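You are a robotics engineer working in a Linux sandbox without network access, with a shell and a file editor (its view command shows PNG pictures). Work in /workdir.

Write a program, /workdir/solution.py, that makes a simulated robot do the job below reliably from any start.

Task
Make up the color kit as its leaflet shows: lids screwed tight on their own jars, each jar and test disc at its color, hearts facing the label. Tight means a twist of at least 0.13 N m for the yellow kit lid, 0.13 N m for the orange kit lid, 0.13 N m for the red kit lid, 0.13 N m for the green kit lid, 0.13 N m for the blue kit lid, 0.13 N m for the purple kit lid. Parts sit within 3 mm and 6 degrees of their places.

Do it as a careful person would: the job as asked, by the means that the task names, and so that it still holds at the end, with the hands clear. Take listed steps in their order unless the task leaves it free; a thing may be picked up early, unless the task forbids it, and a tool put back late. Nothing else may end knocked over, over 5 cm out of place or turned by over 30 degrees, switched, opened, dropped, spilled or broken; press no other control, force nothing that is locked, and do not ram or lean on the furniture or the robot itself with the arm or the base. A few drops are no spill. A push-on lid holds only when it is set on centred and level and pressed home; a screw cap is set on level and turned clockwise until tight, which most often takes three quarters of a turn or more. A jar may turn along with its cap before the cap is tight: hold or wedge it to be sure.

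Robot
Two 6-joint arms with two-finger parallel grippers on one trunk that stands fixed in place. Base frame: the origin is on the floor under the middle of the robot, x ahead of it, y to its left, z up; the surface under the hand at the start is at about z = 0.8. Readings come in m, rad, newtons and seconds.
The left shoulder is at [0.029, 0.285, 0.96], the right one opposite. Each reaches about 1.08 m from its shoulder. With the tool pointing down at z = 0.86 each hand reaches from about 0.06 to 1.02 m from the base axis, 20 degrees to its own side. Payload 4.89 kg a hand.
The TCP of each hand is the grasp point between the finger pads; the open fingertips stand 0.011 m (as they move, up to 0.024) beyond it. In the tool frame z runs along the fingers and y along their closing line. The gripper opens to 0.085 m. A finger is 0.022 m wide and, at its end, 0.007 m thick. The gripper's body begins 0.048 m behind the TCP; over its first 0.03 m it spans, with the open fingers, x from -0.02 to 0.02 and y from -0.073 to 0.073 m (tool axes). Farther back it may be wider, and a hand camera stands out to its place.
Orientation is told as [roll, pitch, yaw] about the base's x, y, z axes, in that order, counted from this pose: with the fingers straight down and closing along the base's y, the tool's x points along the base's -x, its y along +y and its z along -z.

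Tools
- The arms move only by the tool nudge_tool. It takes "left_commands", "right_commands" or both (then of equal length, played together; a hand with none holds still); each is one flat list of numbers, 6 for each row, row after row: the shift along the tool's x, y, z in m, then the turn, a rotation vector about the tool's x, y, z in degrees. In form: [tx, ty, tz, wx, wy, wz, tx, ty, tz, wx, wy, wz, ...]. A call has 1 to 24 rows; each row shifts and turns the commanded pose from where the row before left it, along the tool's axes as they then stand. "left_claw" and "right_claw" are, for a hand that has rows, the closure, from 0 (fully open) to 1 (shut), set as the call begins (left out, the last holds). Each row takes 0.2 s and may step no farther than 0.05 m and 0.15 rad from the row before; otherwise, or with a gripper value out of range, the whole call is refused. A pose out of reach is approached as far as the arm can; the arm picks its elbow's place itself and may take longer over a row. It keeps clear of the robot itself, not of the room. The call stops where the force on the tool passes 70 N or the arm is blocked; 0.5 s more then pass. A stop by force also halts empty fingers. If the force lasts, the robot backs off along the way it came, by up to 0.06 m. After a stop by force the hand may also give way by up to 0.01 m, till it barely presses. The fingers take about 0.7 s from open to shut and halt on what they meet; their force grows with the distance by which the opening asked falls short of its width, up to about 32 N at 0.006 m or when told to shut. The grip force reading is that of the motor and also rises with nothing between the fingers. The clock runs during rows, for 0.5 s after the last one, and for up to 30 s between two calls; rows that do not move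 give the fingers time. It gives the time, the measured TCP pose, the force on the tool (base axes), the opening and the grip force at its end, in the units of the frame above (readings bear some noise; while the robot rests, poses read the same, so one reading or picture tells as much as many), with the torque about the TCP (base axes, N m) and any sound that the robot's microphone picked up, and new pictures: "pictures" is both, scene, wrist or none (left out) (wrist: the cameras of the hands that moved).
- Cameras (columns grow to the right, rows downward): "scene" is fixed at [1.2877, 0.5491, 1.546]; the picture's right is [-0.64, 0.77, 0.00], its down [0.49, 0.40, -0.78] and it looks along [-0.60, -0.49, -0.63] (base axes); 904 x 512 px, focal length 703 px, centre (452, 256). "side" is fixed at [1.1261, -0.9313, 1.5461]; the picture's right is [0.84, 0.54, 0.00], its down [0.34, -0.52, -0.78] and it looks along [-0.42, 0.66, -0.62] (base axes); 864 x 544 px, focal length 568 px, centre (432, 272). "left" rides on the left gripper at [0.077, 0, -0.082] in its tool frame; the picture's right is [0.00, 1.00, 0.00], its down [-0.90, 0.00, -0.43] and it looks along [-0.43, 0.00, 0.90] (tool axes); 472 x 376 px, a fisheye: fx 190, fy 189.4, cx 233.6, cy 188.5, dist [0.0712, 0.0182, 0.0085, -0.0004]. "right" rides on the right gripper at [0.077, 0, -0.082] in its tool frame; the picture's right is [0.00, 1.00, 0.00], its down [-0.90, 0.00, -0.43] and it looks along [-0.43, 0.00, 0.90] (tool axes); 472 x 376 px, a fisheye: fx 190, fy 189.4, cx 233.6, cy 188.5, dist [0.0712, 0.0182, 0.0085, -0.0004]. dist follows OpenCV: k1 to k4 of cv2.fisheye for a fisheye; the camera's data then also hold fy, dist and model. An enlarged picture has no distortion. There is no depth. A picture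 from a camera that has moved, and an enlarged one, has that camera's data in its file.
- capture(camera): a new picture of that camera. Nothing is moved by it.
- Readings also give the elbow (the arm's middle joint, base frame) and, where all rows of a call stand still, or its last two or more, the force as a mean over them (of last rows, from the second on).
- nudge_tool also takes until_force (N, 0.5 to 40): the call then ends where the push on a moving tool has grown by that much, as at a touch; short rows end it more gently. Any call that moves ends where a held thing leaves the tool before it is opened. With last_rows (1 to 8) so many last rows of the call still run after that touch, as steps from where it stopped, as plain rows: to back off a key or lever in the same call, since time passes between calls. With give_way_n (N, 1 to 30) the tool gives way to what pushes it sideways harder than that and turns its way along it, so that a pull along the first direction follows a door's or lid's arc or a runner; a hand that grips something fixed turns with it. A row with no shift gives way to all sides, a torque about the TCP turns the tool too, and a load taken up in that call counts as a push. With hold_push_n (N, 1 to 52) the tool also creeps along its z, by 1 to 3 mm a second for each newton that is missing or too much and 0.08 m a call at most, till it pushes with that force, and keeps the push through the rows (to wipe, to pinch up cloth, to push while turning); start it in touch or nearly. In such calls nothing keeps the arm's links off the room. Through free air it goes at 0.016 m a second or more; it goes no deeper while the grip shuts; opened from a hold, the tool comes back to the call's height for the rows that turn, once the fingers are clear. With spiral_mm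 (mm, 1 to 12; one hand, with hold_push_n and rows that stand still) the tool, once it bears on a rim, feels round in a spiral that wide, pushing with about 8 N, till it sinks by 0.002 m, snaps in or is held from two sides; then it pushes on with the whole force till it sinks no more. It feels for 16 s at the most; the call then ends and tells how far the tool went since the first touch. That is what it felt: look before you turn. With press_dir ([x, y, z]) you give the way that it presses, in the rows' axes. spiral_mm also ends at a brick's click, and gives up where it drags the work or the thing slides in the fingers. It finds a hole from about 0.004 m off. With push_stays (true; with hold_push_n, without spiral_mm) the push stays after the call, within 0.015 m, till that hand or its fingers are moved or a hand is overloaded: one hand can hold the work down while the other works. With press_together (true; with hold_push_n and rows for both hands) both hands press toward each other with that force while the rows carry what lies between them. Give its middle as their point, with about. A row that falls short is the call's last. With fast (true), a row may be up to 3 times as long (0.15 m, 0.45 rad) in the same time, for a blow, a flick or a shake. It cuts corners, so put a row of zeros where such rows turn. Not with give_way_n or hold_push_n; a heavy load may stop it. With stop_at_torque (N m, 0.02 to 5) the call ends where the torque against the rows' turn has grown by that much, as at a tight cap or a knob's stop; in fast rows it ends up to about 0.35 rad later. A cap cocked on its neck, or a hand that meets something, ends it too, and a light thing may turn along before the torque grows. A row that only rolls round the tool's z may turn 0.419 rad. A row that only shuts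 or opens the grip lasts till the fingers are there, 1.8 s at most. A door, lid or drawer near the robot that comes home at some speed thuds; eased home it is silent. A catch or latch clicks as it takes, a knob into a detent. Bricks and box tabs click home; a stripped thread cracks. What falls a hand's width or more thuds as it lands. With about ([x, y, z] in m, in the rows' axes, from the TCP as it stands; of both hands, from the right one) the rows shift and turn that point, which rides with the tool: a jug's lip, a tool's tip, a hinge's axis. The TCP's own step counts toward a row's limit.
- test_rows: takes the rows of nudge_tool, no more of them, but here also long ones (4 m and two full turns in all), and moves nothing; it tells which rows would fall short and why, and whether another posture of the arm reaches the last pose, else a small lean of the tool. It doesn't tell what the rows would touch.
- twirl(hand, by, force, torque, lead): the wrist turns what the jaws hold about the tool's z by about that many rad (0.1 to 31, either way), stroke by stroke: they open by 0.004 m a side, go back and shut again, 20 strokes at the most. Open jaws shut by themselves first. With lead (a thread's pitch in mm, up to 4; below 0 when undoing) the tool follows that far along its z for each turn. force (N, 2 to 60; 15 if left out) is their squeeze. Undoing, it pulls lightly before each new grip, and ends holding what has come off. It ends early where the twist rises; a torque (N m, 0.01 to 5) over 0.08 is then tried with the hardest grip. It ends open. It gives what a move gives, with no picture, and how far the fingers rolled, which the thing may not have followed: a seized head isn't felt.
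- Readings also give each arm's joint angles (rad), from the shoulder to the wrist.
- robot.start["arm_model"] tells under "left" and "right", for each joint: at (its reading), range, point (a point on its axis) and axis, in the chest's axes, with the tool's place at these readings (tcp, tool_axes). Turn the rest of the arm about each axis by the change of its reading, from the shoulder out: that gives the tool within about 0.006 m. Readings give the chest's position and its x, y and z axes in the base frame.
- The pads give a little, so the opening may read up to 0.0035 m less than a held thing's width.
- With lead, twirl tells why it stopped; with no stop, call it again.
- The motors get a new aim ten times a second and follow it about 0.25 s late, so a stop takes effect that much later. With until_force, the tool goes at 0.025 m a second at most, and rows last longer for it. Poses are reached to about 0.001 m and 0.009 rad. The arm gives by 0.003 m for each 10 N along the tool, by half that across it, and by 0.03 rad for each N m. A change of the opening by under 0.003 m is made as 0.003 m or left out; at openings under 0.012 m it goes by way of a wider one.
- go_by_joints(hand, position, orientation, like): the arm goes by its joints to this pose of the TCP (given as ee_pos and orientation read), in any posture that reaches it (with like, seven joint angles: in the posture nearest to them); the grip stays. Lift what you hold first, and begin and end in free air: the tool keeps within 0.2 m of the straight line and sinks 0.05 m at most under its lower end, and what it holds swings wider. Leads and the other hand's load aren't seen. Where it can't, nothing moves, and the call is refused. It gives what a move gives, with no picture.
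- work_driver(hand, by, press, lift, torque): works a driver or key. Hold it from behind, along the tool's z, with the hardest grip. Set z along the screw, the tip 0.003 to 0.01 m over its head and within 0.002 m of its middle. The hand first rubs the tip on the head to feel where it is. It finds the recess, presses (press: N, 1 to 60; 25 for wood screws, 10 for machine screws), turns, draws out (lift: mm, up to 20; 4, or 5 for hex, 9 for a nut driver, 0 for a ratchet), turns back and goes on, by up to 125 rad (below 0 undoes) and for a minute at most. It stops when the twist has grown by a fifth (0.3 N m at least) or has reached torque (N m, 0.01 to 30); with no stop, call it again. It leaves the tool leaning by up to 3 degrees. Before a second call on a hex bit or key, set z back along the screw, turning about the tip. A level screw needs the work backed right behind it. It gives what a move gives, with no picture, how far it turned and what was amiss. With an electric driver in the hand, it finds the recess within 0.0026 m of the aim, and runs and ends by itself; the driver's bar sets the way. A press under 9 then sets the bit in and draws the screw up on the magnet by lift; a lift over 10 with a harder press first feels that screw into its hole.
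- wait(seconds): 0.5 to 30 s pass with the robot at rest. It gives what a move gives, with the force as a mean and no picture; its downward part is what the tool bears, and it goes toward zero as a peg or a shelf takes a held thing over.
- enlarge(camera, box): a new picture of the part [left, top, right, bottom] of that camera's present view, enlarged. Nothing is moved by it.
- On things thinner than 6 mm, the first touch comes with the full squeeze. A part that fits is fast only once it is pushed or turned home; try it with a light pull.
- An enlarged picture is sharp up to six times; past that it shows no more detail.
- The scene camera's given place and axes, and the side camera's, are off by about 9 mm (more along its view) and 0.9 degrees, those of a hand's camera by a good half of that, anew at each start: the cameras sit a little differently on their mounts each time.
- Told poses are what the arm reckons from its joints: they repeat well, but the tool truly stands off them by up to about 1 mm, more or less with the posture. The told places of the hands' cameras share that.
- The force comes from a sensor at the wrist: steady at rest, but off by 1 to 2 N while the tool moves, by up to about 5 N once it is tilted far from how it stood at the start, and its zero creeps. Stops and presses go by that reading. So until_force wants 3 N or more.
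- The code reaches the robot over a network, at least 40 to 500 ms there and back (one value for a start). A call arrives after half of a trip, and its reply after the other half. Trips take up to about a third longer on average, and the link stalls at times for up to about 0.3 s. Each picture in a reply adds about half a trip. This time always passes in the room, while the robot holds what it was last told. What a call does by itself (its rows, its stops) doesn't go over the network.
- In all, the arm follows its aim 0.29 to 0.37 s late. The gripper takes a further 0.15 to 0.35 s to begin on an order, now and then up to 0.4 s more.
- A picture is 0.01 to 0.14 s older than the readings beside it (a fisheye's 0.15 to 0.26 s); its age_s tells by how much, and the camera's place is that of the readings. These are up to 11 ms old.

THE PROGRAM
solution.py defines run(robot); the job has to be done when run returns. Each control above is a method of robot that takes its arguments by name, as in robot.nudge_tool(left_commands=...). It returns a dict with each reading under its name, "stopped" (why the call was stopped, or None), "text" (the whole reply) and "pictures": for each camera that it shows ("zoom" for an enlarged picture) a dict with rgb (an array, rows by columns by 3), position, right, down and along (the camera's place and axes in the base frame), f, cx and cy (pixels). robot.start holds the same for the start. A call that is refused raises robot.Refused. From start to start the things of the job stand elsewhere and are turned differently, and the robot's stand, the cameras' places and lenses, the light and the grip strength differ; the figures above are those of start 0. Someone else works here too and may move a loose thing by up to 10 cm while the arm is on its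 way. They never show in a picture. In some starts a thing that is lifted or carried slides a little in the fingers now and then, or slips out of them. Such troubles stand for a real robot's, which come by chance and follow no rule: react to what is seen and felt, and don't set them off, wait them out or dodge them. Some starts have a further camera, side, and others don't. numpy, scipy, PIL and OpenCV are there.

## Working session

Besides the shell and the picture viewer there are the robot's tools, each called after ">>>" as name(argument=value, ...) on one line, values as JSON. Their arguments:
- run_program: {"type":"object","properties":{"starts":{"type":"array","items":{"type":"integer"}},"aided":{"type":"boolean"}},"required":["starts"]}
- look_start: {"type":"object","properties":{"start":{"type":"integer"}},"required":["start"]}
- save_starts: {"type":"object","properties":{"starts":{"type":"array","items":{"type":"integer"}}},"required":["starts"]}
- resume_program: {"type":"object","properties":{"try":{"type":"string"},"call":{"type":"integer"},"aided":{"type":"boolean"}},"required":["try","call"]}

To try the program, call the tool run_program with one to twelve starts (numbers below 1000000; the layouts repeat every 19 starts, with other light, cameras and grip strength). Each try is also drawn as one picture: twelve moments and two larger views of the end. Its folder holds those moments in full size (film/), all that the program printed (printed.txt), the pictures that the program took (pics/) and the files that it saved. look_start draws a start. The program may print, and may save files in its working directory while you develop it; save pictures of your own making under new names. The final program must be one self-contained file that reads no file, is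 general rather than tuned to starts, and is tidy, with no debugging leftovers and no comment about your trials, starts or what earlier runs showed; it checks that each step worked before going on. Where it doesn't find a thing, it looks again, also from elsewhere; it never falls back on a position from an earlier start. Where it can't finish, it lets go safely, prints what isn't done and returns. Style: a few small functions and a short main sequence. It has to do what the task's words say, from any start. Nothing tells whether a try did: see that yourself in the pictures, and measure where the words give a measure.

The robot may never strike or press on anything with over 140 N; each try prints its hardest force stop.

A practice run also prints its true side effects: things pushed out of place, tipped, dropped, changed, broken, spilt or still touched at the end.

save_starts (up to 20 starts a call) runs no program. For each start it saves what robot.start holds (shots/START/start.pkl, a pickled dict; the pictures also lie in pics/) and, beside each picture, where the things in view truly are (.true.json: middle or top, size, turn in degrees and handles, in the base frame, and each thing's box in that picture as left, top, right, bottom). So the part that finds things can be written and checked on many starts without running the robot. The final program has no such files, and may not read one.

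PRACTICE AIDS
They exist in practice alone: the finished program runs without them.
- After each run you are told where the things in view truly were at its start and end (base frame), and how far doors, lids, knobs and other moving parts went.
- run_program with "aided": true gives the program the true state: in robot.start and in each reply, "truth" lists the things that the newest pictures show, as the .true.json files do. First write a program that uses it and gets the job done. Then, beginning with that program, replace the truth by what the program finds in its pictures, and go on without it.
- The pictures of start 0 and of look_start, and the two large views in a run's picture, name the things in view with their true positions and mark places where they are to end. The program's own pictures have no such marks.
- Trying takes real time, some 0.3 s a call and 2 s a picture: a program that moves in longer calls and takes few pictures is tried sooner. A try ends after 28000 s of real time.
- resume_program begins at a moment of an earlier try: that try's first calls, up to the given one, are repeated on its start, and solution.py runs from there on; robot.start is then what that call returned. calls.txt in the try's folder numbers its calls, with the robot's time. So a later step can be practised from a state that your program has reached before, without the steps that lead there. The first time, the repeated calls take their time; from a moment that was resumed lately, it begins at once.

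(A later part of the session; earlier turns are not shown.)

```bash
cd /workdir; ls; wc -l dev/p1.py dev/p2.py dev/p3.py; cat dev/p1.py
```

```text
dev
pics
runs
shots
solution.py
start0
v
  365 dev/p1.py
  404 dev/p2.py
  301 dev/p3.py
 1070 total
"""Makes up the color kit as its leaflet shows: jars, lids, test discs, graphite block and bottle.

The hand cameras are calibrated on the rack's labels. Each part is then found, measured, carried
to its place and checked there; a part that is not in its place is found and placed again.
"""
import itertools
from collections import namedtuple

import cv2
import numpy as np
from scipy.optimize import least_squares
from scipy.spatial.distance import cdist
from scipy.spatial.transform import Rotation

UP = np.array([0.0, 0.0, 1.0])
LEVEL = np.eye(3)
TOOL_DOWN = np.diag([-1.0, 1.0, -1.0])
CAMERA_ON_HAND = np.array([-0.077, 0.0, 0.082])
FULL_OPENING = 0.085
TABLE_TOP, BOARD_TOP = 0.8, 0.806
CLEAR_HEIGHT = 0.92
EASY_REACH, FULL_REACH = 0.88, 0.895
TIGHTENING_TWIST = 0.2
ATTEMPTS = 3

# Where a hand goes to look for parts: ahead of the rack, to its left, and the height.
LOOKOUTS = [(0.07, 0.25, 1.05), (0.0, 0.15, 1.08), (-0.07, -0.2, 1.0), (0.08, -0.21, 1.1)]
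# The hand's yaw, its shift to the left and its height for each picture that calibrates its camera.
CALIBRATION_VIEWS = [(0, 0, 1.02), (np.pi / 2, 0, 0.9), (0, 0.07, 0.92), (0, -0.07, 0.92), (-np.pi / 2, 0, 0.9)]
# How much higher than on the board a part may have come to rest once it has been handled.
RISES = (0, -0.006, 0.008, 0.015, 0.023, 0.031)

# Hue from, hue to (degrees), least saturation and least value of each color, in the leaflet's order.
SHADES = {'purple': (262, 325, 0.2, 0.15), 'blue': (214, 245, 0.3, 0.15), 'green': (85, 155, 0.22, 0.15),
          'red': (-14, 13, 0.45, 0.15), 'orange': (20, 39, 0.56, 0.4), 'yellow': (42, 68, 0.4, 0.4)}
# An upright disc is lit by the wood before it, so it looks darker and warmer.
DISC_SHADES = {'purple': (270, 345, 0.25, 0.12), 'blue': (214, 262, 0.2, 0.12), 'green': (62, 155, 0.3, 0.12),
               'red': (-14, 19, 0.62, 0.15), 'orange': (19, 35, 0.65, 0.25), 'yellow': (35, 62, 0.62, 0.25)}
WOOD = (15, 48, 0.2, 0.15)

# The rack's frame lies in the middle of its top; x points from a label to its jar.
RACK_TOP = TABLE_TOP + 0.021
RACK_HALF = np.array([0.085, 0.116])
POCKETS = {'purple': (-0.025, -0.028), 'blue': (-0.025, 0.028), 'green': (-0.025, 0.084),
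           'red': (0.054, -0.028), 'orange': (0.054, 0.028), 'yellow': (0.054, 0.084)}
LABELS = {color: np.array([x - 0.048, y, 0.0]) for color, (x, y) in POCKETS.items()}


class Trouble(Exception):
    """A step did not work out."""


# ---------------------------------------------------------------- geometry

class Frame(namedtuple('Frame', 'centre axes')):
    """Where a thing is: its middle, and its axes as columns."""

    def point(self, local):
        return self.centre + np.asarray(local) @ self.axes.T

    def local(self, points):
        return (points - self.centre) @ self.axes

    def carry(self, inner):
        return Frame(self.point(inner.centre), self.axes @ inner.axes)

    def inverse(self):
        return Frame(-self.centre @ self.axes, self.axes.T)

    def shifted(self, shift):
        return Frame(self.centre + shift, self.axes)

    def at_height(self, z):
        return self.shifted((z - self.centre[2]) * UP)

    def backed(self, rise):
        """Moved along its own z until it is this much higher."""
        return self.shifted(rise * self.axis / self.axis[2])

    def rolled(self, angle):
        """Turned about its own x."""
        return Frame(self.centre, self.axes @ turn([angle, 0, 0]))

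    @property
    def roll(self):
        return np.arctan2(self.axes[2, 1], self.axes[2, 2])

    @property
    def axis(self):
        return self.axes[:, 2]

    @property
    def lean(self):
        return lean_to(self.axis)

    @property
    def tilt(self):
        return np.linalg.norm(self.lean)

    @property
    def yaw(self):
        x, y, _ = turn(-self.lean) @ self.axes[:, 0]
        return np.arctan2(y, x)


def unit(vector):
    return vector / np.linalg.norm(vector)


def turn(rotvec):
    return Rotation.from_rotvec(rotvec).as_matrix()


def heading(angle):
    return np.array([np.cos(angle), np.sin(angle), 0.0])


def wrap(angle, period=2 * np.pi):
    return (angle + period / 2) % period - period / 2


def lean_to(axis):
    """The shortest rotation vector that takes the vertical to this axis."""
    normal = np.cross(UP, axis)
    return normal / max(np.linalg.norm(normal), 1e-9) * np.arccos(np.clip(axis[2], -1, 1))


def pose(place, yaw=0.0, lean=(0.0, 0.0, 0.0)):
    return Frame(np.asarray(place, float), turn(lean) @ turn(yaw * UP))


def facing(axis, toward):
    """Axes with z along this axis and x turned toward that direction."""
    y = unit(np.cross(axis, toward))
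    return np.c_[np.cross(y, axis), y, axis]


def level_grid(centre, half, step):
    x, y = (np.arange(-h, h, step) for h in half)
    return centre + x[:, None, None] * LEVEL[0] + y[None, :, None] * LEVEL[1]


# ---------------------------------------------------------------- outlines
# An outline lists pieces: a shade (None for the part's own), and rows of a point and its outward direction.

def arc(radius, z, first, last, outward=None):
    angles = np.radians(np.arange(first, last + 1, 7))
    ring = np.c_[np.cos(angles), np.sin(angles), 0 * angles]
    return np.c_[ring * radius + z * UP, ring if outward is None else np.tile(outward, (len(ring), 1))]


def edge(first, last, outward):
    return np.c_[np.linspace(first, last, 10), np.tile(outward, (10, 1))]


def flanks(radius, low, high):
    return np.vstack([edge((0, s * radius, low), (0, s * radius, high), (0, s, 0)) for s in (-1, 1)])


def rectangle(centre, x, y):
    rows = [edge((s * x, -0.8 * y, 0), (s * x, 0.8 * y, 0), (s, 0, 0)) for s in (-1, 1)]
    rows += [edge((-0.8 * x, s * y, 0), (0.8 * x, s * y, 0), (0, s, 0)) for s in (-1, 1)]
    return np.vstack(rows) + np.r_[centre, 0, 0, 0]


def heart():
    """Points of the line that is printed on a disc."""
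    t = np.radians(np.r_[20:165:5, -20:-165:-5])
    height = 13 * np.cos(t) - 5 * np.cos(2 * t) - 2 * np.cos(3 * t) - np.cos(4 * t)
    return 0.000445 * np.c_[0 * t, 16 * np.sin(t) ** 3, height] + (0.001, 0, 0.0011)


LABEL_OUTLINE = [(None, rectangle((0, -0.011, 0), 0.006, 0.011)), ('white', rectangle((0, 0.011, 0), 0.006, 0.011))]


# ---------------------------------------------------------------- pictures

class View:
    """A hand camera's picture, white-balanced, with the camera's corrected place."""

    def __init__(self, picture, gains, mount):
        self.data = picture
        self.rgb = np.clip(picture['rgb'] * (gains / 255), 0, 1).astype(np.float32)
        self.remount(mount)

    def remount(self, mount):
        told = np.array([self.data[k] for k in ('right', 'down', 'along')]).T
        self.eye = Frame(self.data['position'] + told @ mount[:3], told @ turn(mount[3:]))
        return self

    def project(self, points):
        lens, seen = self.data, self.eye.local(points)
        if 'dist' in lens:
            off_axis = np.maximum(np.hypot(seen[..., 0], seen[..., 1]), 1e-9)
            angle = np.arctan2(off_axis, seen[..., 2])
            scale = angle * np.polyval(np.r_[lens['dist'][::-1], 1], angle ** 2) / off_axis
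        else:
            scale = 1 / np.maximum(seen[..., 2], 1e-3)
        focus, middle = (lens['f'], lens.get('fy', lens['f'])), (lens['cx'] - 0.5, lens['cy'] - 0.5)
        return seen[..., :2] * scale[..., None] * focus + middle

    def pixels_per_metre(self, points):
        return self.data['f'] / self.eye.local(points)[..., 2]

    def sample(self, points):
        return pixels_at(self.rgb, self.project(points))


def pixels_at(image, uv):
    return cv2.remap(image, uv.astype(np.float32), None, cv2.INTER_LINEAR)


def white_balance(picture):
    """Channel gains that make the table, the commonest near-neutral surface, gray."""
    points = level_grid((0.72, 0.1, TABLE_TOP), (0.28, 0.5), 0.004)
    rgb = cv2.blur(View(picture, np.ones(3), np.zeros(6)).sample(points), (2, 2)).reshape(-1, 3)
    chroma = np.log(rgb[(rgb.min(1) > 0.2) & (rgb.max(1) < 0.96)])
    chroma -= chroma.mean(1, keepdims=True)
    gray = np.zeros(3)
    for radius in (0.3, 0.15, 0.1, 0.06, 0.04):
        near = np.linalg.norm(chroma - gray, axis=1) < radius
        if near.any():
            gray = np.median(chroma[near], 0)
    return np.exp(-gray)


def color_mask(rgb, shade, strictness=1.0):
    hue, saturation, value = cv2.split(cv2.cvtColor(rgb, cv2.COLOR_RGB2HSV))
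    if shade == 'white':
        return (saturation < 0.22) & (value > 0.35)
    if shade == 'graphite':
        return (saturation * value < 0.09) & (value < 0.36 / strictness) & (value > 0)
    low, high, least_saturation, least_value = shade
    return ((hue - low) % 360 < high - low) & (saturation > strictness * least_saturation) & (value > least_value)


def patches(mask, points, least, most):
    """Frames, with y along their length, of the mask's patches whose (width, length) in mm lies in this range."""
    count, labels, stats, _ = cv2.connectedComponentsWithStats(mask.astype(np.uint8))
    for number in range(1, count):
        if stats[number, cv2.CC_STAT_AREA] > 30:
            inside = points[labels == number]
            frame = Frame(inside.mean(0), facing(UP, np.r_[np.linalg.eigh(np.cov(inside[:, :2].T))[1][:, 0], 0]))
            size = 1000 * np.ptp(frame.local(inside)[:, :2], axis=0)
            if np.all(size > least) and np.all(size < most):
                yield frame


def outline_samples(view, outline, own_shade, guess):
    """A function that gives, for changes of the guess, the pixels just inside and outside the outline."""
    masks = [color_mask(view.rgb, shade or own_shade, 0.8) for shade, _ in outline]
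    images = [cv2.GaussianBlur(np.dstack([view.rgb, mask]), (0, 0), 0.8) for mask in masks]
    scale = view.pixels_per_metre(guess.centre)

    def samples(changes, gap):
        centres, axes = guess.centre + changes[:, None, :3], (guess.axes @ turn(changes[:, 3:])).transpose(0, 2, 1)
        for image, (_, rows) in zip(images, outline):
            uv = view.project(centres + rows[:, :3] @ axes)
            out = view.project(centres + (rows[:, :3] + 1e-4 * rows[:, 3:]) @ axes) - uv
            out *= max(gap * scale, 1.0) / (np.linalg.norm(out, axis=-1, keepdims=True) + 1e-9)
            yield pixels_at(image, uv - out), pixels_at(image, uv + out)
    return samples


def likeness(inner, outer):
    """Near 1 where the inside is evenly of the wanted color and the outside is not."""
    shade = inner[..., :3].mean(1, keepdims=True)
    near, far = (np.linalg.norm(side[..., :3] - shade, axis=-1) for side in (inner, outer))
    return ((far - near) / (far + near + 0.08) * inner[..., 3]).mean(1)


def contrast(inner, outer):
    return np.sqrt(np.linalg.norm((inner - outer)[..., :3], axis=-1)).mean(1)


def fit_outline(view, outline, shade, guess, spread, count=300):
    """The frame near the guess in which the outline best follows the picture, and each piece's score (0 to 1).

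    A cross-entropy search over shift and turn, from coarse color regions down to sharp edges.
    """
    samples = outline_samples(view, outline, shade, guess)
    random, mean, cover = np.random.default_rng(0), np.zeros(6), np.diag(np.square(spread))
    for measure, gaps in ((likeness, np.geomspace(0.0025, 0.0004, 28)), (contrast, [0.0003] * 14)):
        for gap in gaps:
            changes = random.multivariate_normal(mean, cover, count, check_valid='ignore')
            scores = np.mean([measure(*pair) for pair in samples(changes, gap)], 0)
            scores -= 0.001 * np.square(changes / np.maximum(spread, 1e-6)).sum(1)
            best = changes[np.argsort(-scores)[:count // 8]]
            cover, mean = (cover + (best - mean).T @ (best - mean) / len(best)) / 2, best.mean(0)
        cover *= 9
    scores = [likeness(*pair)[0] for pair in samples(mean[None], 0.0006)]
    return Frame(guess.centre + mean[:3], guess.axes @ turn(mean[3:])), scores


def read_heart(view, disc):
    """How far the heart on a disc is rolled from upright, and how much darker its line is than the disc."""
    rolls = np.radians(np.arange(-180, 180, 2))
    lines, depths = heart() @ turn(rolls[:, None] * LEVEL[0]).transpose(0, 2, 1), []
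    for shift in itertools.product([0], *[np.linspace(-0.0012, 0.0012, 7)] * 2):
        inner, line, outer = (view.sample(disc.point(lines * (1, k, k) + shift)).max(-1) + 0.02 for k in (0.8, 1, 1.2))
        depths.append(np.log(np.minimum(inner, outer) / line).mean(1))
    return rolls[np.max(depths, 0).argmax()], np.max(depths)


# ---------------------------------------------------------------- the rack

def rack_at(x, y, yaw):
    return pose((x, y, RACK_TOP), yaw)


def spot_rack(view):
    """The rack's rough frame, from the pattern that the colored halves of its labels make."""
    points = level_grid((0.62, 0.0, RACK_TOP), (0.3, 0.4), 0.001)
    rgb = view.sample(points)
    found = {c: [complex(*p.centre[:2]) for p in patches(color_mask(rgb, shade), points, (4, 10), (19, 31))]
             for c, shade in SHADES.items()}
    model = {c: complex(x, y - 0.011) for c, (x, y, _) in LABELS.items()}
    best = []
    for a, b in itertools.combinations(LABELS, 2):
        for p, q in itertools.product(found[a], found[b]):
            spin = (q - p) / (model[b] - model[a])
            if abs(abs(spin) - 1) < 0.08:
                pairs = [(model[c], r) for c in LABELS for r in found[c]
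                         if abs(p + spin * (model[c] - model[a]) - r) < 0.006]
                best = max(best, pairs, key=len)
    if len(best) < 4:
        return None
    model, seen = np.array(best).T
    yaw = np.angle(np.vdot(model - model.mean(), seen - seen.mean()))
    centre = seen.mean() - np.exp(1j * yaw) * model.mean()
    return rack_at(centre.real, centre.imag, yaw)


def read_labels(view, rack):
    """Pixels of the middles of those labels that show clearly near their places on this rack."""
    marks = {}
    for color, place in LABELS.items():
        guess = Frame(rack.point(place), rack.axes)
        label, scores = fit_outline(view, LABEL_OUTLINE, SHADES[color], guess, [0.002, 0.002, 0.001, 0, 0, 0.01], 120)
        if min(scores) > 0.3:
            marks[color] = view.project(label.centre)
    return marks


def label_errors(view, rack, marks):
    """How far the seen labels lie from the rack's, in mm."""
    points = rack.point([LABELS[color] for color in marks])
    return ((view.project(points) - list(marks.values())) * 1000 / view.pixels_per_metre(points)[:, None]).ravel()


def fit_rack(view, rack, marks):
    fit = least_squares(lambda x: label_errors(view, rack_at(*x), marks), [*rack.centre[:2], rack.yaw],
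                        loss='soft_l1', f_scale=0.3, x_scale=0.01)
    return rack_at(*fit.x)


def fit_mount(sightings, rack):
    """The camera's true seat on the hand, from pictures of the labels, and the misfit in mm."""
    def errors(x):
        seen = [label_errors(view.remount(x[3:]), rack_at(*x[:3]), marks) for view, marks in sightings]
        return np.concatenate(seen + [x[3:6] / 0.05, x[6:] / 0.1])

    fit = least_squares(errors, np.r_[rack.centre[:2], rack.yaw, np.zeros(6)],
                        loss='soft_l1', f_scale=0.3, x_scale=0.01)
    return fit.x[3:], np.sqrt(np.mean(fit.fun ** 2))
```

```bash
cd /workdir; cat dev/p2.py
```

```text
def off_rack(rack, points):
    """How far these points lie beside the rack."""
    return np.linalg.norm(np.maximum(np.abs(rack.local(points)[..., :2]) - RACK_HALF, 0), axis=-1)


# ---------------------------------------------------------------- the parts

def grip(tips, width, yaw=180, pitch=0, roll=0):
    """The hand in a part's frame, with its fingertips at this point. They swing on an arc as they shut."""
    reach = np.sqrt(0.0575 ** 2 - (width / 2 - 0.0055) ** 2) - 0.0335
    axes = turn(np.radians(yaw) * UP) @ turn(np.radians([roll, pitch, 0]))
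    return Frame(tips + reach * axes[:, 2], axes)


def viewpoint(centre, yaw, roll=0.0):
    """The hand's pose from which its camera sees this point from close by."""
    return pose(centre, yaw).rolled(roll).carry(pose((-0.045, 0, 0.085)))


class Part:
    """A part of the kit. Its z is its axis; its x points to the eye and, in the rack, to the label.

    A search wants the least score of its outline; a look from close by at a known place, the close score times that.
    Its slack is how far above its seat it may stop and still be past the seat's rim.
    """
    spread, held_spread = (0.004, 0.004, 0.0015, 0.15, 0.15, 0.01), None
    least_score, close_score = 0.4, 0.8
    margin, play, lift = 0.04, 0.015, 0.05
    shades = SHADES

    def __init__(self, color):
        self.color, self.shade = color, self.shades.get(color, color)
        self.tried, self.done = False, False
        self.askew, self.snags = None, []

    def __str__(self):
        return f'{self.color} {type(self).__name__.lower()}'

    def seat(self, rack):
        return rack.carry(pose(self.seat_offset + np.r_[POCKETS[self.color], 0], np.pi))

    def guesses(self, patch):
        """The frames in which the part may stand to make this patch of color."""
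        return [patch.at_height(self.rest_height)]

    def seen_from(self, frame, eye):
        return Frame(frame.centre, facing(frame.axis, eye - frame.centre))

    def confirm(self, view, frame):
        """The fitted frame, corrected by the part's face, and how well that face suits the part (0 to 1)."""
        return frame, 1.0

    def viewpoint(self, frame, side):
        return viewpoint(frame.centre, 0.0)

    def grips_for(self, frame):
        return self.grips

    def stances(self, frame, side):
        """Frames of the part to lay a grip on, the preferred ones first."""
        yaws = np.radians(sorted(range(-45, 135, 15), key=lambda yaw: abs(yaw - 60)))
        return [pose(frame.centre, side * yaw + np.pi, frame.lean) for yaw in yaws]

    def held(self, frame, grip):
        """The hand in the frame that the part is to have in its seat."""
        return grip

    def sits(self, frame, seat):
        shift = seat.local(frame.centre)
        return np.hypot(*shift[:2]) < 0.0045 and -0.006 < shift[2] < self.slack + 0.0005 and frame.tilt < 0.14


class Jar(Part):
    outline = [(None, np.vstack([arc(0.0157, 0.0022, 110, 250), arc(0.0163, 0.014, -56, 56)]))]
    rest_height, patch_height, patch_size = 0.818, 0.824, ((22, 26), (46, 58))
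    least_score, held_spread = 0.22, (0.002, 0.0007, 0.001, 0.02, 0.15, 0.01)
    seat_offset, slack = np.array([0, 0, 0.007]), 0.004
    width = 0.037
    grips = [grip((0, 0, -0.0016), width)]

    def confirm(self, view, frame):
        """Its paint is of one even color."""
        paint = view.sample(frame.point(level_grid(0.008 * UP, (0.006, 0.006), 0.0005)))
        dark, usual = np.percentile(paint.max(-1), (5, 50))
        return frame, color_mask(paint, self.shade, 0.8).mean() > 0.7 and dark > 0.7 * usual


class Lid(Part):
    outline = [(None, arc(0.0163, 0.005, 0, 359))]
    rest_height, patch_height, patch_size = 0.809, 0.814, ((22, 26), (46, 58))
    held_spread = Jar.held_spread
    seat_offset, slack = np.array([0, 0, 0.0214]), 0.0022
    width = 0.038
    grips = [grip((0, 0, -0.0032), width)]

    def confirm(self, view, frame):
        """A white number tag covers its middle."""
        tag = view.sample(frame.point(level_grid(0.005 * UP, (0.005, 0.005), 0.0005)))
        return frame, color_mask(tag, self.shade).mean() < 0.5


class Disc(Part):
    """Gripped with a lean in its own plane, which keeps the wrist off the leaflet beside the disc holder."""
    outline = [(None, arc(0.01587, 0, -10, 190)[:, [2, 0, 1, 5, 3, 4]])]
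    rest_height, patch_height, patch_size = 0.826, 0.831, ((2, 20), (36, 44))
    spread = (0.004, 0.004, 0.0002, 0.001, 0.06, 0.1)
    least_score, close_score, play = 0.18, 0.2, 0.012
    shades = DISC_SHADES
    seat_offset, slack = np.array([-0.037, 0, 0.006]), 0.007
    width = 0.002
    grips = [grip((0, -0.0015, 0.004), width, yaw=-90, pitch=35), grip((0, -0.001, 0.003), width, yaw=-90, pitch=20)]

    def seen_from(self, frame, eye):
        frame = frame.rolled(-frame.roll)
        return frame if frame.local(eye)[0] > 0 else frame.carry(pose(np.zeros(3), np.pi))

    def confirm(self, view, frame):
        """A search needs to see its heart; at a known place the rim alone will do."""
        roll, depth = read_heart(view, frame)
        return frame.rolled(roll if depth > 0.4 else 0.0), 1.0 if depth > 0.32 else 0.25

    def viewpoint(self, frame, side):
        return viewpoint(frame.centre, frame.yaw + np.pi, -0.6 if side < 0 else 0.0)

    def stances(self, frame, side):
        """The fingers set it upright about its lower edge. Its roll is undone by leaning less, here or at the seat."""
        upright = pose(frame.centre + 0.015 * frame.axes[2, 0] * heading(frame.yaw), frame.yaw)
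        return [upright.rolled(np.clip(frame.roll, -0.5, 0))]

    def held(self, frame, grip):
        return pose(np.zeros(3)).rolled(-np.clip(frame.roll, 0, 0.5)).carry(grip)

    def sits(self, frame, seat):
        shift, turned = seat.local(frame.centre), max(abs(wrap(frame.yaw - seat.yaw)), abs(frame.roll))
        return np.hypot(*shift[:2]) < 0.0045 and abs(shift[2]) < 0.003 and turned < 0.12


class Block(Part):
    """Gripped by its ends, with a lean away from the leaflet."""
    outline = [(None, rectangle((0, 0, 0.006), 0.0347, 0.0058))]
    rest_height, patch_height, patch_size = 0.812, 0.815, ((7, 58), (34, 100))
    spread = (0.004, 0.004, 0.001, 0.02, 0.02, 0.1)
    least_score, margin, slack = 0.27, 0.055, 0.0018
    width = 0.0697
    grips = [grip((0, 0.005, 0.0045), width, yaw=-90, pitch=35)]

    def seat(self, rack):
        return rack.carry(pose((-0.030, -0.0881, 0.003), np.pi))

    def guesses(self, patch):
        return [pose(patch.centre, patch.yaw + np.pi / 2).at_height(self.rest_height)]

    def seen_from(self, frame, eye):
        return frame

    def viewpoint(self, frame, side):
        return self.stances(frame, side)[0].carry(self.grips[0]).backed(0.06)

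    def stances(self, frame, side):
        return [pose(frame.centre, wrap(frame.yaw + 0.7, np.pi) - 0.7 + np.pi)]

    def sits(self, frame, seat):
        return super().sits(frame, seat) and abs(wrap(frame.yaw - seat.yaw, np.pi)) < 0.08


class Bottle(Part):
    """Gripped from well to its side, which keeps the wrist off the leaflet."""
    outline = [(None, np.vstack([flanks(0.0139, -0.022, 0.004), arc(0.0135, -0.0283, -49, 49, -UP)])),
               (None, arc(0.0122, 0.016, -49, 49, UP)), ('white', arc(0.0114, 0.0283, 110, 250))]
    rest_height, patch_height, patch_size = 0.833, 0.824, ((12, 22), (40, 75))
    spread = (0.005, 0.005, 0.002, 0.15, 0.15, 0.01)
    least_score, margin, slack = 0.33, 0.05, 0.006
    width = 0.0276
    grips = [grip((0.0045, 0, -0.001), width, pitch=55)]

    def seat(self, rack):
        return rack.carry(pose((0.0478, -0.0878, 0.018), -np.pi / 2))

    def confirm(self, view, frame):
        """Its body is colored from flank to flank."""
        wall = np.array([arc(0.0125, z, -84, 84)[:, :3] for z in np.linspace(-0.015, 0.009, 9)])
        return frame, color_mask(view.sample(frame.point(wall)), self.shade, 0.8).mean() > 0.72

    def viewpoint(self, frame, side):
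        return pose(frame.centre, -np.pi / 2).carry(self.grips[0]).backed(0.055)

    def stances(self, frame, side):
        return [pose(frame.centre, -np.pi / 2, frame.lean)]


class LyingBottle(Bottle):
    """A bottle that lies on a free spot, from where the usual grip stands it up."""
    outline = [(None, flanks(0.0139, -0.022, 0.004)), Bottle.outline[1], ('white', flanks(0.0114, 0.019, 0.027))]
    rest_height, patch_height, patch_size = 0.82, 0.82, ((20, 30), (42, 65))
    spread = (0.005, 0.005, 0.002, 0.15, 0.02, 0.01)
    lift = 0.1

    def viewpoint(self, frame, side):
        return viewpoint(frame.centre, 0.0)

    def stances(self, frame, side):
        return [Frame(frame.centre, facing(unit(frame.axis * (1, 1, 0)), -UP))]


class FallenBottle(LyingBottle):
    """A bottle that lies anywhere. It is first laid on a free spot, with its cap toward the left arm."""

    def __init__(self, color, spot):
        super().__init__(color)
        self.spot, self.tried = spot, True

    def seat(self, rack):
        return Frame(self.spot, facing(heading(2.6), -UP)).at_height(self.rest_height)

    def guesses(self, patch):
        return [Frame(patch.centre + 0.006 * way, facing(way, -UP)) for way in (patch.axes[:, 1], -patch.axes[:, 1])]

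    def grips_for(self, frame):
        """The hand leans away from the leaflet, with its camera uppermost."""
        stance = self.stances(frame, 1)[0]
        lean, roll = np.clip(50 * stance.axis @ heading(2.3), -35, 35), 8 * stance.axes[1, 1]
        yaw, pitch = (0, lean - 90) if lean > 0 else (180, 90 - lean)
        return [pose(np.zeros(3), -np.radians(roll)).carry(grip((0.0025, 0, -0.006), self.width, yaw, pitch))]

    def viewpoint(self, frame, side):
        return self.stances(frame, side)[0].carry(self.grips_for(frame)[0]).backed(0.08)


def candidates(view, rack, part):
    """Patches of the part's color and size that the camera sees fairly steeply, the likeliest first."""
    def distance(a, b):
        return np.linalg.norm((a.centre - b.centre)[:2])

    points = level_grid(rack.at_height(part.patch_height).centre, (0.22, 0.55), 0.001)
    rgb, found = view.sample(points), []
    for strictness in 1.0, 0.8, 1.2:
        mask = color_mask(rgb, part.shade, strictness).astype(np.uint8)
        mask = cv2.morphologyEx(mask, cv2.MORPH_CLOSE, np.ones((3, 3)))
        cv2.drawContours(mask, cv2.findContours(mask, cv2.RETR_EXTERNAL, cv2.CHAIN_APPROX_SIMPLE)[0], -1, 1, -1)
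        for patch in sorted(patches(mask, points, *part.patch_size), key=lambda patch: distance(patch, view.eye)):
            if distance(patch, view.eye) < 0.32 and all(distance(patch, other) > 0.008 for other in found):
                found.append(patch)
    return [patch for patch in found if part.tried or off_rack(rack, patch.centre)]


def clutter(view, rack, frame):
    """Points of the things that stand round a part."""
    points = level_grid(frame.at_height(RACK_TOP).centre, (0.09, 0.09), 0.003)
    rgb = view.sample(points)
    taken = np.any([color_mask(rgb, shade) for shade in [*SHADES.values(), 'graphite']], 0)
    if off_rack(rack, frame.centre):
        taken |= off_rack(rack, points) == 0
    return list(points[taken & (np.linalg.norm((points - frame.centre)[..., :2], axis=-1) > 0.032)])


def free_spot(view, rack):
    """The point of the board, left of the rack, that lies farthest from all that is not bare wood."""
    points = level_grid(rack.at_height(BOARD_TOP).centre + (0, 0.25, 0), (0.16, 0.16), 0.002)
    bare = color_mask(view.sample(points), WOOD) & (off_rack(rack, points) > 0)
    room = cv2.distanceTransform(np.pad(cv2.medianBlur(bare.astype(np.uint8), 5), 1), cv2.DIST_L2, 3)[1:-1, 1:-1]
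    if room.max() < 20:
        raise Trouble('no room on the board')
    return points[np.unravel_index(room.argmax(), room.shape)]


def fingers(hand):
    return hand.point([(x, y, -0.02) for x in (-0.011, 0.011) for y in (-0.045, -0.034, 0.034, 0.045)])


def best_grasp(grasps, obstacles):
    """The pose of the hand whose fingers have the most room and close most nearly level."""
    def merit(hand):
        room = cdist(fingers(hand)[:, :2], np.reshape(obstacles, (-1, 3))[:, :2]).min(initial=0.04)
        return round(room - 0.1 * abs(hand.axes[2, 1]), 2)

    return max(grasps, key=merit)


# ---------------------------------------------------------------- an arm

def hand_in(readings, side):
    """The hand's frame: at the grasp point, with z up the wrist and y along the fingers' closing line."""
    axes = Rotation.from_euler('xyz', readings[f'{side}_orientation']).as_matrix()
    return Frame(np.array(readings[f'{side}_ee_pos']), axes)


class Arm:
    """One arm with its gripper and camera."""

    def __init__(self, robot, side, readings):
        self.robot, self.side, self.readings = robot, side, readings
        self.sign = 1 if side == 'left' else -1
        self.shoulder = np.add(robot.start['arm_model'][side]['point'][0], robot.start['chest position'])
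        self.first_picture, self.first_hand = robot.start['pictures'][side], hand_in(robot.start, side)
        self.gains, self.mount = white_balance(self.first_picture), np.zeros(6)

    def call(self, tool, **args):
        try:
            reply = getattr(self.robot, tool)(**args)
        except self.robot.Refused as refusal:
            raise Trouble(f'{tool} was refused: {refusal}') from refusal
        self.readings.update(reply)
        return reply

    def read(self, name):
        return np.array(self.readings[f'{self.side}_{name}'])

    @property
    def hand(self):
        return hand_in(self.readings, self.side)

    @property
    def middle_yaw(self):
        """The hand's yaw with the wrist in the middle of its range."""
        return -self.sign * self.read('joint angles')[0]

    def reach(self, hands):
        """How far the wrist has to go from the shoulder for these poses."""
        return max(np.linalg.norm(hand.point(0.26 * UP) - self.shoulder) for hand in hands)

    def play(self, rows, opening=None, **options):
        """Runs rows, in as many calls as they need; returns why they were stopped, or None."""
        if opening is not None:
            options[f'{self.side}_claw'] = float(np.clip(1 - opening / FULL_OPENING, 0, 1))
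        for first in range(0, len(rows), 24):
            options[f'{self.side}_commands'] = np.ravel(rows[first:first + 24]).astype(float).tolist()
            stopped = self.call('nudge_tool', **options)['stopped']
            if stopped:
                return stopped
        return None

    def rows_through(self, legs, swing):
        """Rows that take the hand through (pose, step length) legs without overwinding the wrist."""
        def numbers(frame, near):
            return np.r_[frame.centre, near + wrap(frame.yaw - near), frame.lean]

        rows, axes = [], self.hand.axes @ TOOL_DOWN
        last = numbers(self.hand, self.middle_yaw + self.sign * self.read('joint angles')[6])
        for goal, step in legs:
            change = numbers(goal, self.middle_yaw) - last
            length = max(np.linalg.norm(change[:3]) / step, (abs(change[3]) + np.linalg.norm(change[4:])) / swing)
            count = max(1, int(np.ceil(length)))
            for _ in range(count):
                last = last + change / count
                ahead = pose(last[:3], last[3], last[4:]).axes @ TOOL_DOWN
                rows.append(np.r_[axes.T @ change[:3] / count, Rotation.from_matrix(axes.T @ ahead).as_rotvec(True)])
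                axes = ahead
        return rows

    def move(self, goal, opening=None):
        """Goes straight to a pose through free air."""
        for _ in range(2):
            rows = self.rows_through([(goal, 0.045)], 0.3) + [np.zeros(6)]
            stopped = self.play(rows, opening, fast=bool(np.linalg.norm(np.array(rows)[:, 3:], axis=1).max() > 8.5))
            if not stopped:
                return
            if 'left the tool' not in stopped:
                break
        raise Trouble(f'the {self.side} arm was stopped: {stopped}')

    def feel(self, *legs):
        """Goes slowly through (pose, step length) legs; tells whether the hand touched something."""
        return bool(self.play(self.rows_through(legs, 0.1), until_force=4))

    def push_down(self, rows, **options):
        self.play([np.zeros(6)] * rows, hold_push_n=8, press_dir=(self.hand.axes[2] @ -TOOL_DOWN).tolist(), **options)

    def set_fingers(self, opening):
        self.play([np.zeros(6)], opening)

    def rise(self, height):
        """Backs the hand out along its own axis and, once it is clear of all things, goes straight up."""
        rise = min(height, CLEAR_HEIGHT) - self.hand.centre[2]
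        if rise > 0.005:
            self.move(self.hand.backed(rise))
        if self.hand.centre[2] < height - 0.02:
            self.move(self.hand.at_height(height))

    def travel(self, goal, opening=None):
        """Goes to a pose over the things on the table."""
        self.rise(goal.centre[2])
        if self.hand.centre[2] > goal.centre[2] + 0.06:
            self.move(goal.at_height(self.hand.centre[2]), opening)
        self.move(goal, opening)

    def park(self):
        self.travel(pose((0.42, self.sign * 0.48, 1.15)))

    def look(self):
        return View(self.call('capture', camera=self.side)['pictures'][self.side], self.gains, self.mount)

    def zoom(self, points, margin):
        """An enlarged picture that holds these points and a margin round them."""
        lens, ride = dict(self.first_picture), self.hand.axes @ self.first_hand.axes.T
        lens.update({k: ride @ lens[k] for k in ('right', 'down', 'along')}, position=self.hand.point(CAMERA_ON_HAND))
        points = np.reshape(points, (-1, 3))
        uv = View(lens, self.gains, self.mount).project(points)
        pad = margin * lens['f'] / np.linalg.norm(points.mean(0) - lens['position'])
        size = np.array(lens['rgb'].shape[1::-1])
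        box = np.r_[np.clip(uv.min(0) - pad, 0, size - 40), np.clip(uv.max(0) + pad, 40, size)]
        reply = self.call('enlarge', camera=self.side, box=box.round().astype(int).tolist())
        return View(reply['pictures']['zoom'], self.gains, self.mount)
```

```bash
cd /workdir; cat dev/p3.py
```

```text
# ---------------------------------------------------------------- the job

class Job:
    """The two arms, of which one works at a time, and what is known of the rack."""

    def __init__(self, robot):
        readings = dict(robot.start)
        self.arms = self.right, self.left = [Arm(robot, side, readings) for side in ('right', 'left')]
        self.arm, self.rack = None, None
        self.lookouts = list(LOOKOUTS)

    def use(self, arm):
        """Hands the table over to this arm."""
        if arm is not self.arm:
            next(other for other in self.arms if other is not arm).park()
            self.arm = arm
        return arm

    def arm_for(self, hands):
        """The left arm, which is clear of the leaflet, if it reaches these poses; else the one with the shorter way."""
        if self.left.reach(hands) < EASY_REACH:
            return self.left
        return min(self.arms, key=lambda arm: arm.reach(hands))

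    def labels(self):
        return self.rack.point(list(LABELS.values()))

    def search_rack(self):
        """Finds the rack roughly, from where the hand is or else from higher up."""
        for x, y in (None, None), (0.65, 0.0), (0.55, 0.12), (0.75, -0.1), (0.5, -0.1):
            if x is not None:
                self.arm.travel(pose((x, y, 1.1)))
            rack = spot_rack(self.arm.look())
            if rack:
                self.rack = rack
                return
        raise Trouble('the rack is not in sight')

    def calibrate(self):
        """Learns how the working arm's camera sits on its hand, from five views of the labels."""
        for _ in range(4):
            self.search_rack()
            sightings = []
            for yaw, y, z in CALIBRATION_VIEWS:
                self.arm.travel(pose(self.labels().mean(0) + 0.047 * heading(yaw) + (0, y, 0), yaw).at_height(z))
                view = self.arm.zoom(self.labels(), 0.035)
                self.rack = spot_rack(view) or self.rack
                sightings.append((view, read_labels(view, self.rack)))
            if all(len(marks) >= 4 for _, marks in sightings):
                mount, misfit = fit_mount(sightings, self.rack)
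                if misfit < 0.3:
                    self.arm.mount = mount
                    return
        raise Trouble(f'the {self.arm.side} camera could not be calibrated')

    def read_rack(self):
        """Measures the rack exactly, from where no jar or disc hides its labels."""
        for z in CLEAR_HEIGHT, CLEAR_HEIGHT, 0.98, 1.04:
            self.arm.travel(self.rack.carry(pose((0.037, 0.028, z - RACK_TOP))))
            view = self.arm.zoom(self.labels(), 0.035)
            marks = read_labels(view, self.rack)
            if len(marks) >= 3:
                self.rack = fit_rack(view, self.rack, marks)
                if np.abs(label_errors(view, self.rack, marks)).mean() < 0.4:
                    return
            self.search_rack()
        raise Trouble('the labels of the rack cannot be read')

    def rack_stands(self):
        """Tells whether some label is in sight, and those in sight are where the rack was last seen."""
        view = self.arm.zoom(self.labels(), 0.02)
        marks = read_labels(view, self.rack)
        return bool(marks) and np.abs(label_errors(view, self.rack, marks)).mean() < 1.0

    def sight(self, part, guesses, spread, rises=(0,)):
        """The frame near one of these guesses that fits an enlarged picture best, and its score; 1 or more is good.

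        The guesses are also tried higher up their line of sight by these rises. A fit that keeps its lean is favoured.
        """
        view, fits = self.arm.zoom(guesses[0].centre, part.margin), []
        ray = view.eye.centre - guesses[0].centre
        for guess, rise, (freedom, favour) in itertools.product(guesses, rises, ((1.0, 1.0), (0.1, 1.15))):
            start = part.seen_from(guess.shifted(rise * ray / ray[2]), view.eye.centre)
            frame, scores = fit_outline(view, part.outline, part.shade, start,
                                        np.multiply(spread, (1, 1, 1, freedom, freedom, 1)))
            frame, suits = part.confirm(view, frame)
            score = suits * np.mean(scores) / part.least_score
            fits.append((score * favour, frame, score))
        return max(fits, key=lambda fit: fit[0])[1:]

    def side_of(self, frame):
        return 1 if frame.centre[1] > self.rack.centre[1] or not off_rack(self.rack, frame.centre) else -1

    def inspect(self, part, guess, rises=(0,)):
        """Measures a part from close by; None if it is not there."""
        self.arm.travel(part.viewpoint(guess, self.side_of(guess)), opening=0.07)
        frame, score = self.sight(part, [guess], part.spread, rises)
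        return frame if score > part.close_score else None

    def look_out(self, x, y, z):
        lookout = pose(self.rack.centre + (x, y, 0)).at_height(z)
        self.use(self.arm_for([lookout])).travel(lookout, opening=FULL_OPENING)
        return self.arm.look()

    def search(self, part):
        """The part's rough frame and the clutter round it, from the first lookout that shows it; else None."""
        if part.askew:
            return part.askew, list(part.seat(self.rack).point([(-0.04, 0, 0), (0.04, 0, 0)]))
        for lookout in list(self.lookouts):
            view, rises = self.look_out(*lookout), RISES if part.tried else (0,)
            fits = [self.sight(part, part.guesses(patch), part.spread, rises)
                    for patch in candidates(view, self.rack, part)[:6]]
            frame, score = max(fits, key=lambda fit: fit[1], default=(None, 0))
            if score > 1:
                self.lookouts.sort(key=lambda other: abs(other[1] - lookout[1]))
                return frame, clutter(view, self.rack, frame)
        return None

    def choose_grip(self, part, frame):
        """The first of the part's grips with which one arm reaches both it and its seat; that arm takes over."""
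        side = self.side_of(frame)
        for grip in part.grips_for(frame):
            hands = [end.carry(grip) for end in (part.stances(frame, side)[0], part.seat(self.rack))]
            hands.append(part.viewpoint(frame, side))
            arm = self.arm_for(hands)
            if arm.reach(hands) < FULL_REACH:
                break
        if arm is not self.arm:
            self.use(arm)
            self.read_rack()
        return grip

    def take(self, part, grasp):
        """Shuts the fingers on a part and lifts it."""
        arm, above = self.arm, grasp.backed(0.055)
        arm.move(above, opening=part.width + part.play)
        if arm.feel((above, 0.004), (grasp, 0.004)) and np.linalg.norm(arm.hand.centre - grasp.centre) > 0.002:
            part.snags.extend(fingers(grasp))
            raise Trouble('the fingers met something')
        arm.set_fingers(0)
        arm.move(arm.hand.shifted(0.02 * UP))
        self.check_hold(part)

    def pick(self, part, rough, obstacles):
        """Measures a part and lifts it; returns the hand's pose at the grasp and in the part's frame."""
        grip = self.choose_grip(part, rough)
        frame = self.inspect(part, rough, (0, -0.004, 0.004) if part.tried else (0,))
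        if not frame:
            raise Trouble('gone from where it was seen')
        grasps = [stance.carry(grip) for stance in part.stances(frame, self.side_of(frame))]
        grasp = best_grasp(grasps, obstacles + part.snags)
        self.take(part, grasp)
        return grasp, part.held(frame, grip)

    def holds(self, part):
        return max(part.width - 0.004, 0.0005) < self.arm.read('gripper_width') < part.width + 0.003

    def check_hold(self, part):
        if not self.holds(part):
            raise Trouble('not in the fingers')

    def lower(self, part, goal):
        """Lowers the held part to this pose of the hand, feeling round on a rim; tells whether it got there."""
        arm = self.arm
        arm.feel(*[(goal.shifted(z * UP), step) for z, step in ((0.03, 0.004), (0.012, 0.004), (-0.006, 0.002))])
        for rows, options, slack in (8, {}, 0.0015), (2, {'spiral_mm': 3}, part.slack):
            self.check_hold(part)
            if arm.hand.centre[2] > goal.centre[2] + slack:
                arm.push_down(rows, **options)
        return arm.hand.centre[2] < goal.centre[2] + part.slack

    def hover(self, part, held):
        """Carries the held part to a little above its seat."""
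        self.arm.travel(part.seat(self.rack).carry(held).shifted(part.lift * UP))
        self.check_hold(part)

    def insert(self, part, held):
        """Lowers the held part into its seat; tells whether it went in."""
        arm = self.arm
        self.hover(part, held)
        if not self.rack_stands():
            self.read_rack()
            self.hover(part, held)
        if part.held_spread:
            frame, score = self.sight(part, [arm.hand.carry(held.inverse())], part.held_spread)
            if score > 0.6:
                held = part.seen_from(frame, arm.hand.point(CAMERA_ON_HAND)).inverse().carry(arm.hand)
        return self.lower(part, part.seat(self.rack).carry(held))

    def let_go(self, part):
        self.arm.set_fingers(part.width + 0.009)
        self.arm.rise(CLEAR_HEIGHT)

    def transfer(self, part, rough, obstacles):
        """Takes a part to its seat; one that will not go in is set back."""
        grasp, held = self.pick(part, rough, obstacles)
        try:
            if not any(self.insert(part, held) for _ in range(3)):
                raise Trouble('it does not go into its place')
        except Trouble:
            if self.holds(part):
                self.arm.travel(grasp.shifted(0.02 * UP).backed(0.06))
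                self.arm.move(grasp.shifted(0.03 * UP))
                self.lower(part, grasp)
            raise
        finally:
            self.let_go(part)

    def put(self, part):
        """Finds a part and takes it to its seat, a fallen bottle by way of a free spot."""
        found = self.search(part)
        if not found and isinstance(part, Bottle):
            fallen = FallenBottle(part.color, free_spot(self.look_out(*LOOKOUTS[0]), self.rack))
            found = self.search(fallen)
            if found:
                self.transfer(fallen, *found)
                part, found = LyingBottle(part.color), (fallen.seat(self.rack), [])
        if not found:
            raise Trouble('not found')
        self.transfer(part, *found)

    def seated(self, part):
        """The part's frame if it sits in its place; one that is there but askew is noted as such."""
        self.read_rack()
        seat = part.seat(self.rack)
        frame = self.inspect(part, seat)
        part.askew = None if not frame or part.sits(frame, seat) else frame
        return None if part.askew else frame

    def stroke(self, frame, press):
        """Turns a lid clockwise under the fingertips, whose push also holds the jar; tells whether it is tight."""
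        arm = self.arm
        top = pose(frame.point((0, 0, 0.029)), arm.middle_yaw + np.radians(162))
        arm.move(top.shifted(0.012 * UP), opening=0.024)
        if not arm.feel((top.shifted(0.008 * UP), 0.004), (top.shifted(-0.008 * UP), 0.002)):
            raise Trouble('the lid is gone')
        arm.play([np.zeros(6)] * 6, hold_push_n=press)
        stopped = arm.play([(0, 0, 0, 0, 0, 18)] * 18, hold_push_n=press, stop_at_torque=TIGHTENING_TWIST)
        arm.play([(0, 0, -0.025, 0, 0, 0)] * 2)
        return 'torque' in (stopped or '')

    def screw(self, lid):
        """Screws a lid down until two strokes in a row end at the tightening twist."""
        frame, stops = self.seated(lid), 0
        for press in 25, 40, 40, 40, 40, 40:
            if not frame:
                raise Trouble('not on its jar')
            stops = stops + 1 if self.stroke(frame, press) else 0
            if stops > 1 and frame.centre[2] < lid.seat(self.rack).centre[2] - 0.001:
                return
            frame = self.inspect(lid, frame)
        raise Trouble('it does not get tight')

    def make(self, part):
        """Puts a part in its place and checks it there, trying again where a step fails."""
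        for _ in range(ATTEMPTS):
            try:
                if not (part.tried and self.seated(part)):
                    self.put(part)
                if isinstance(part, Lid):
                    self.screw(part)
                if not self.seated(part):
                    raise Trouble('not in its place')
                part.done = True
                return
            except Trouble as trouble:
                print(f'{part}: {trouble}')
                self.arm.set_fingers(part.width + part.play)
                self.arm.rise(CLEAR_HEIGHT)
            finally:
                part.tried = True

    def make_all(self, parts):
        """Makes the parts that are not done, then checks all again but the jars, for which their lids vouch."""
        for part in parts:
            lacks_jar = isinstance(part, Lid) and not any(
                isinstance(jar, Jar) and jar.color == part.color and jar.done for jar in parts)
            if not part.done and not lacks_jar:
                self.make(part)
        for part in parts:
            part.done = part.done and (isinstance(part, Jar) or bool(self.seated(part)))


def run(robot):
    job = Job(robot)
    parts = [kind(color) for kind in (Jar, Lid, Disc) for color in SHADES] + [Bottle('green'), Block('graphite')]
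    try:
        for arm in job.arms:
            job.use(arm)
            job.calibrate()
        job.read_rack()
        for _ in range(2):
            if not all(part.done for part in parts):
                job.make_all(parts)
        job.arm.park()
    except Trouble as trouble:
        print(trouble)
    undone = ', '.join(str(part) for part in parts if not part.done)
    print(f'Not done: {undone}.' if undone else 'The kit is made up.')
```

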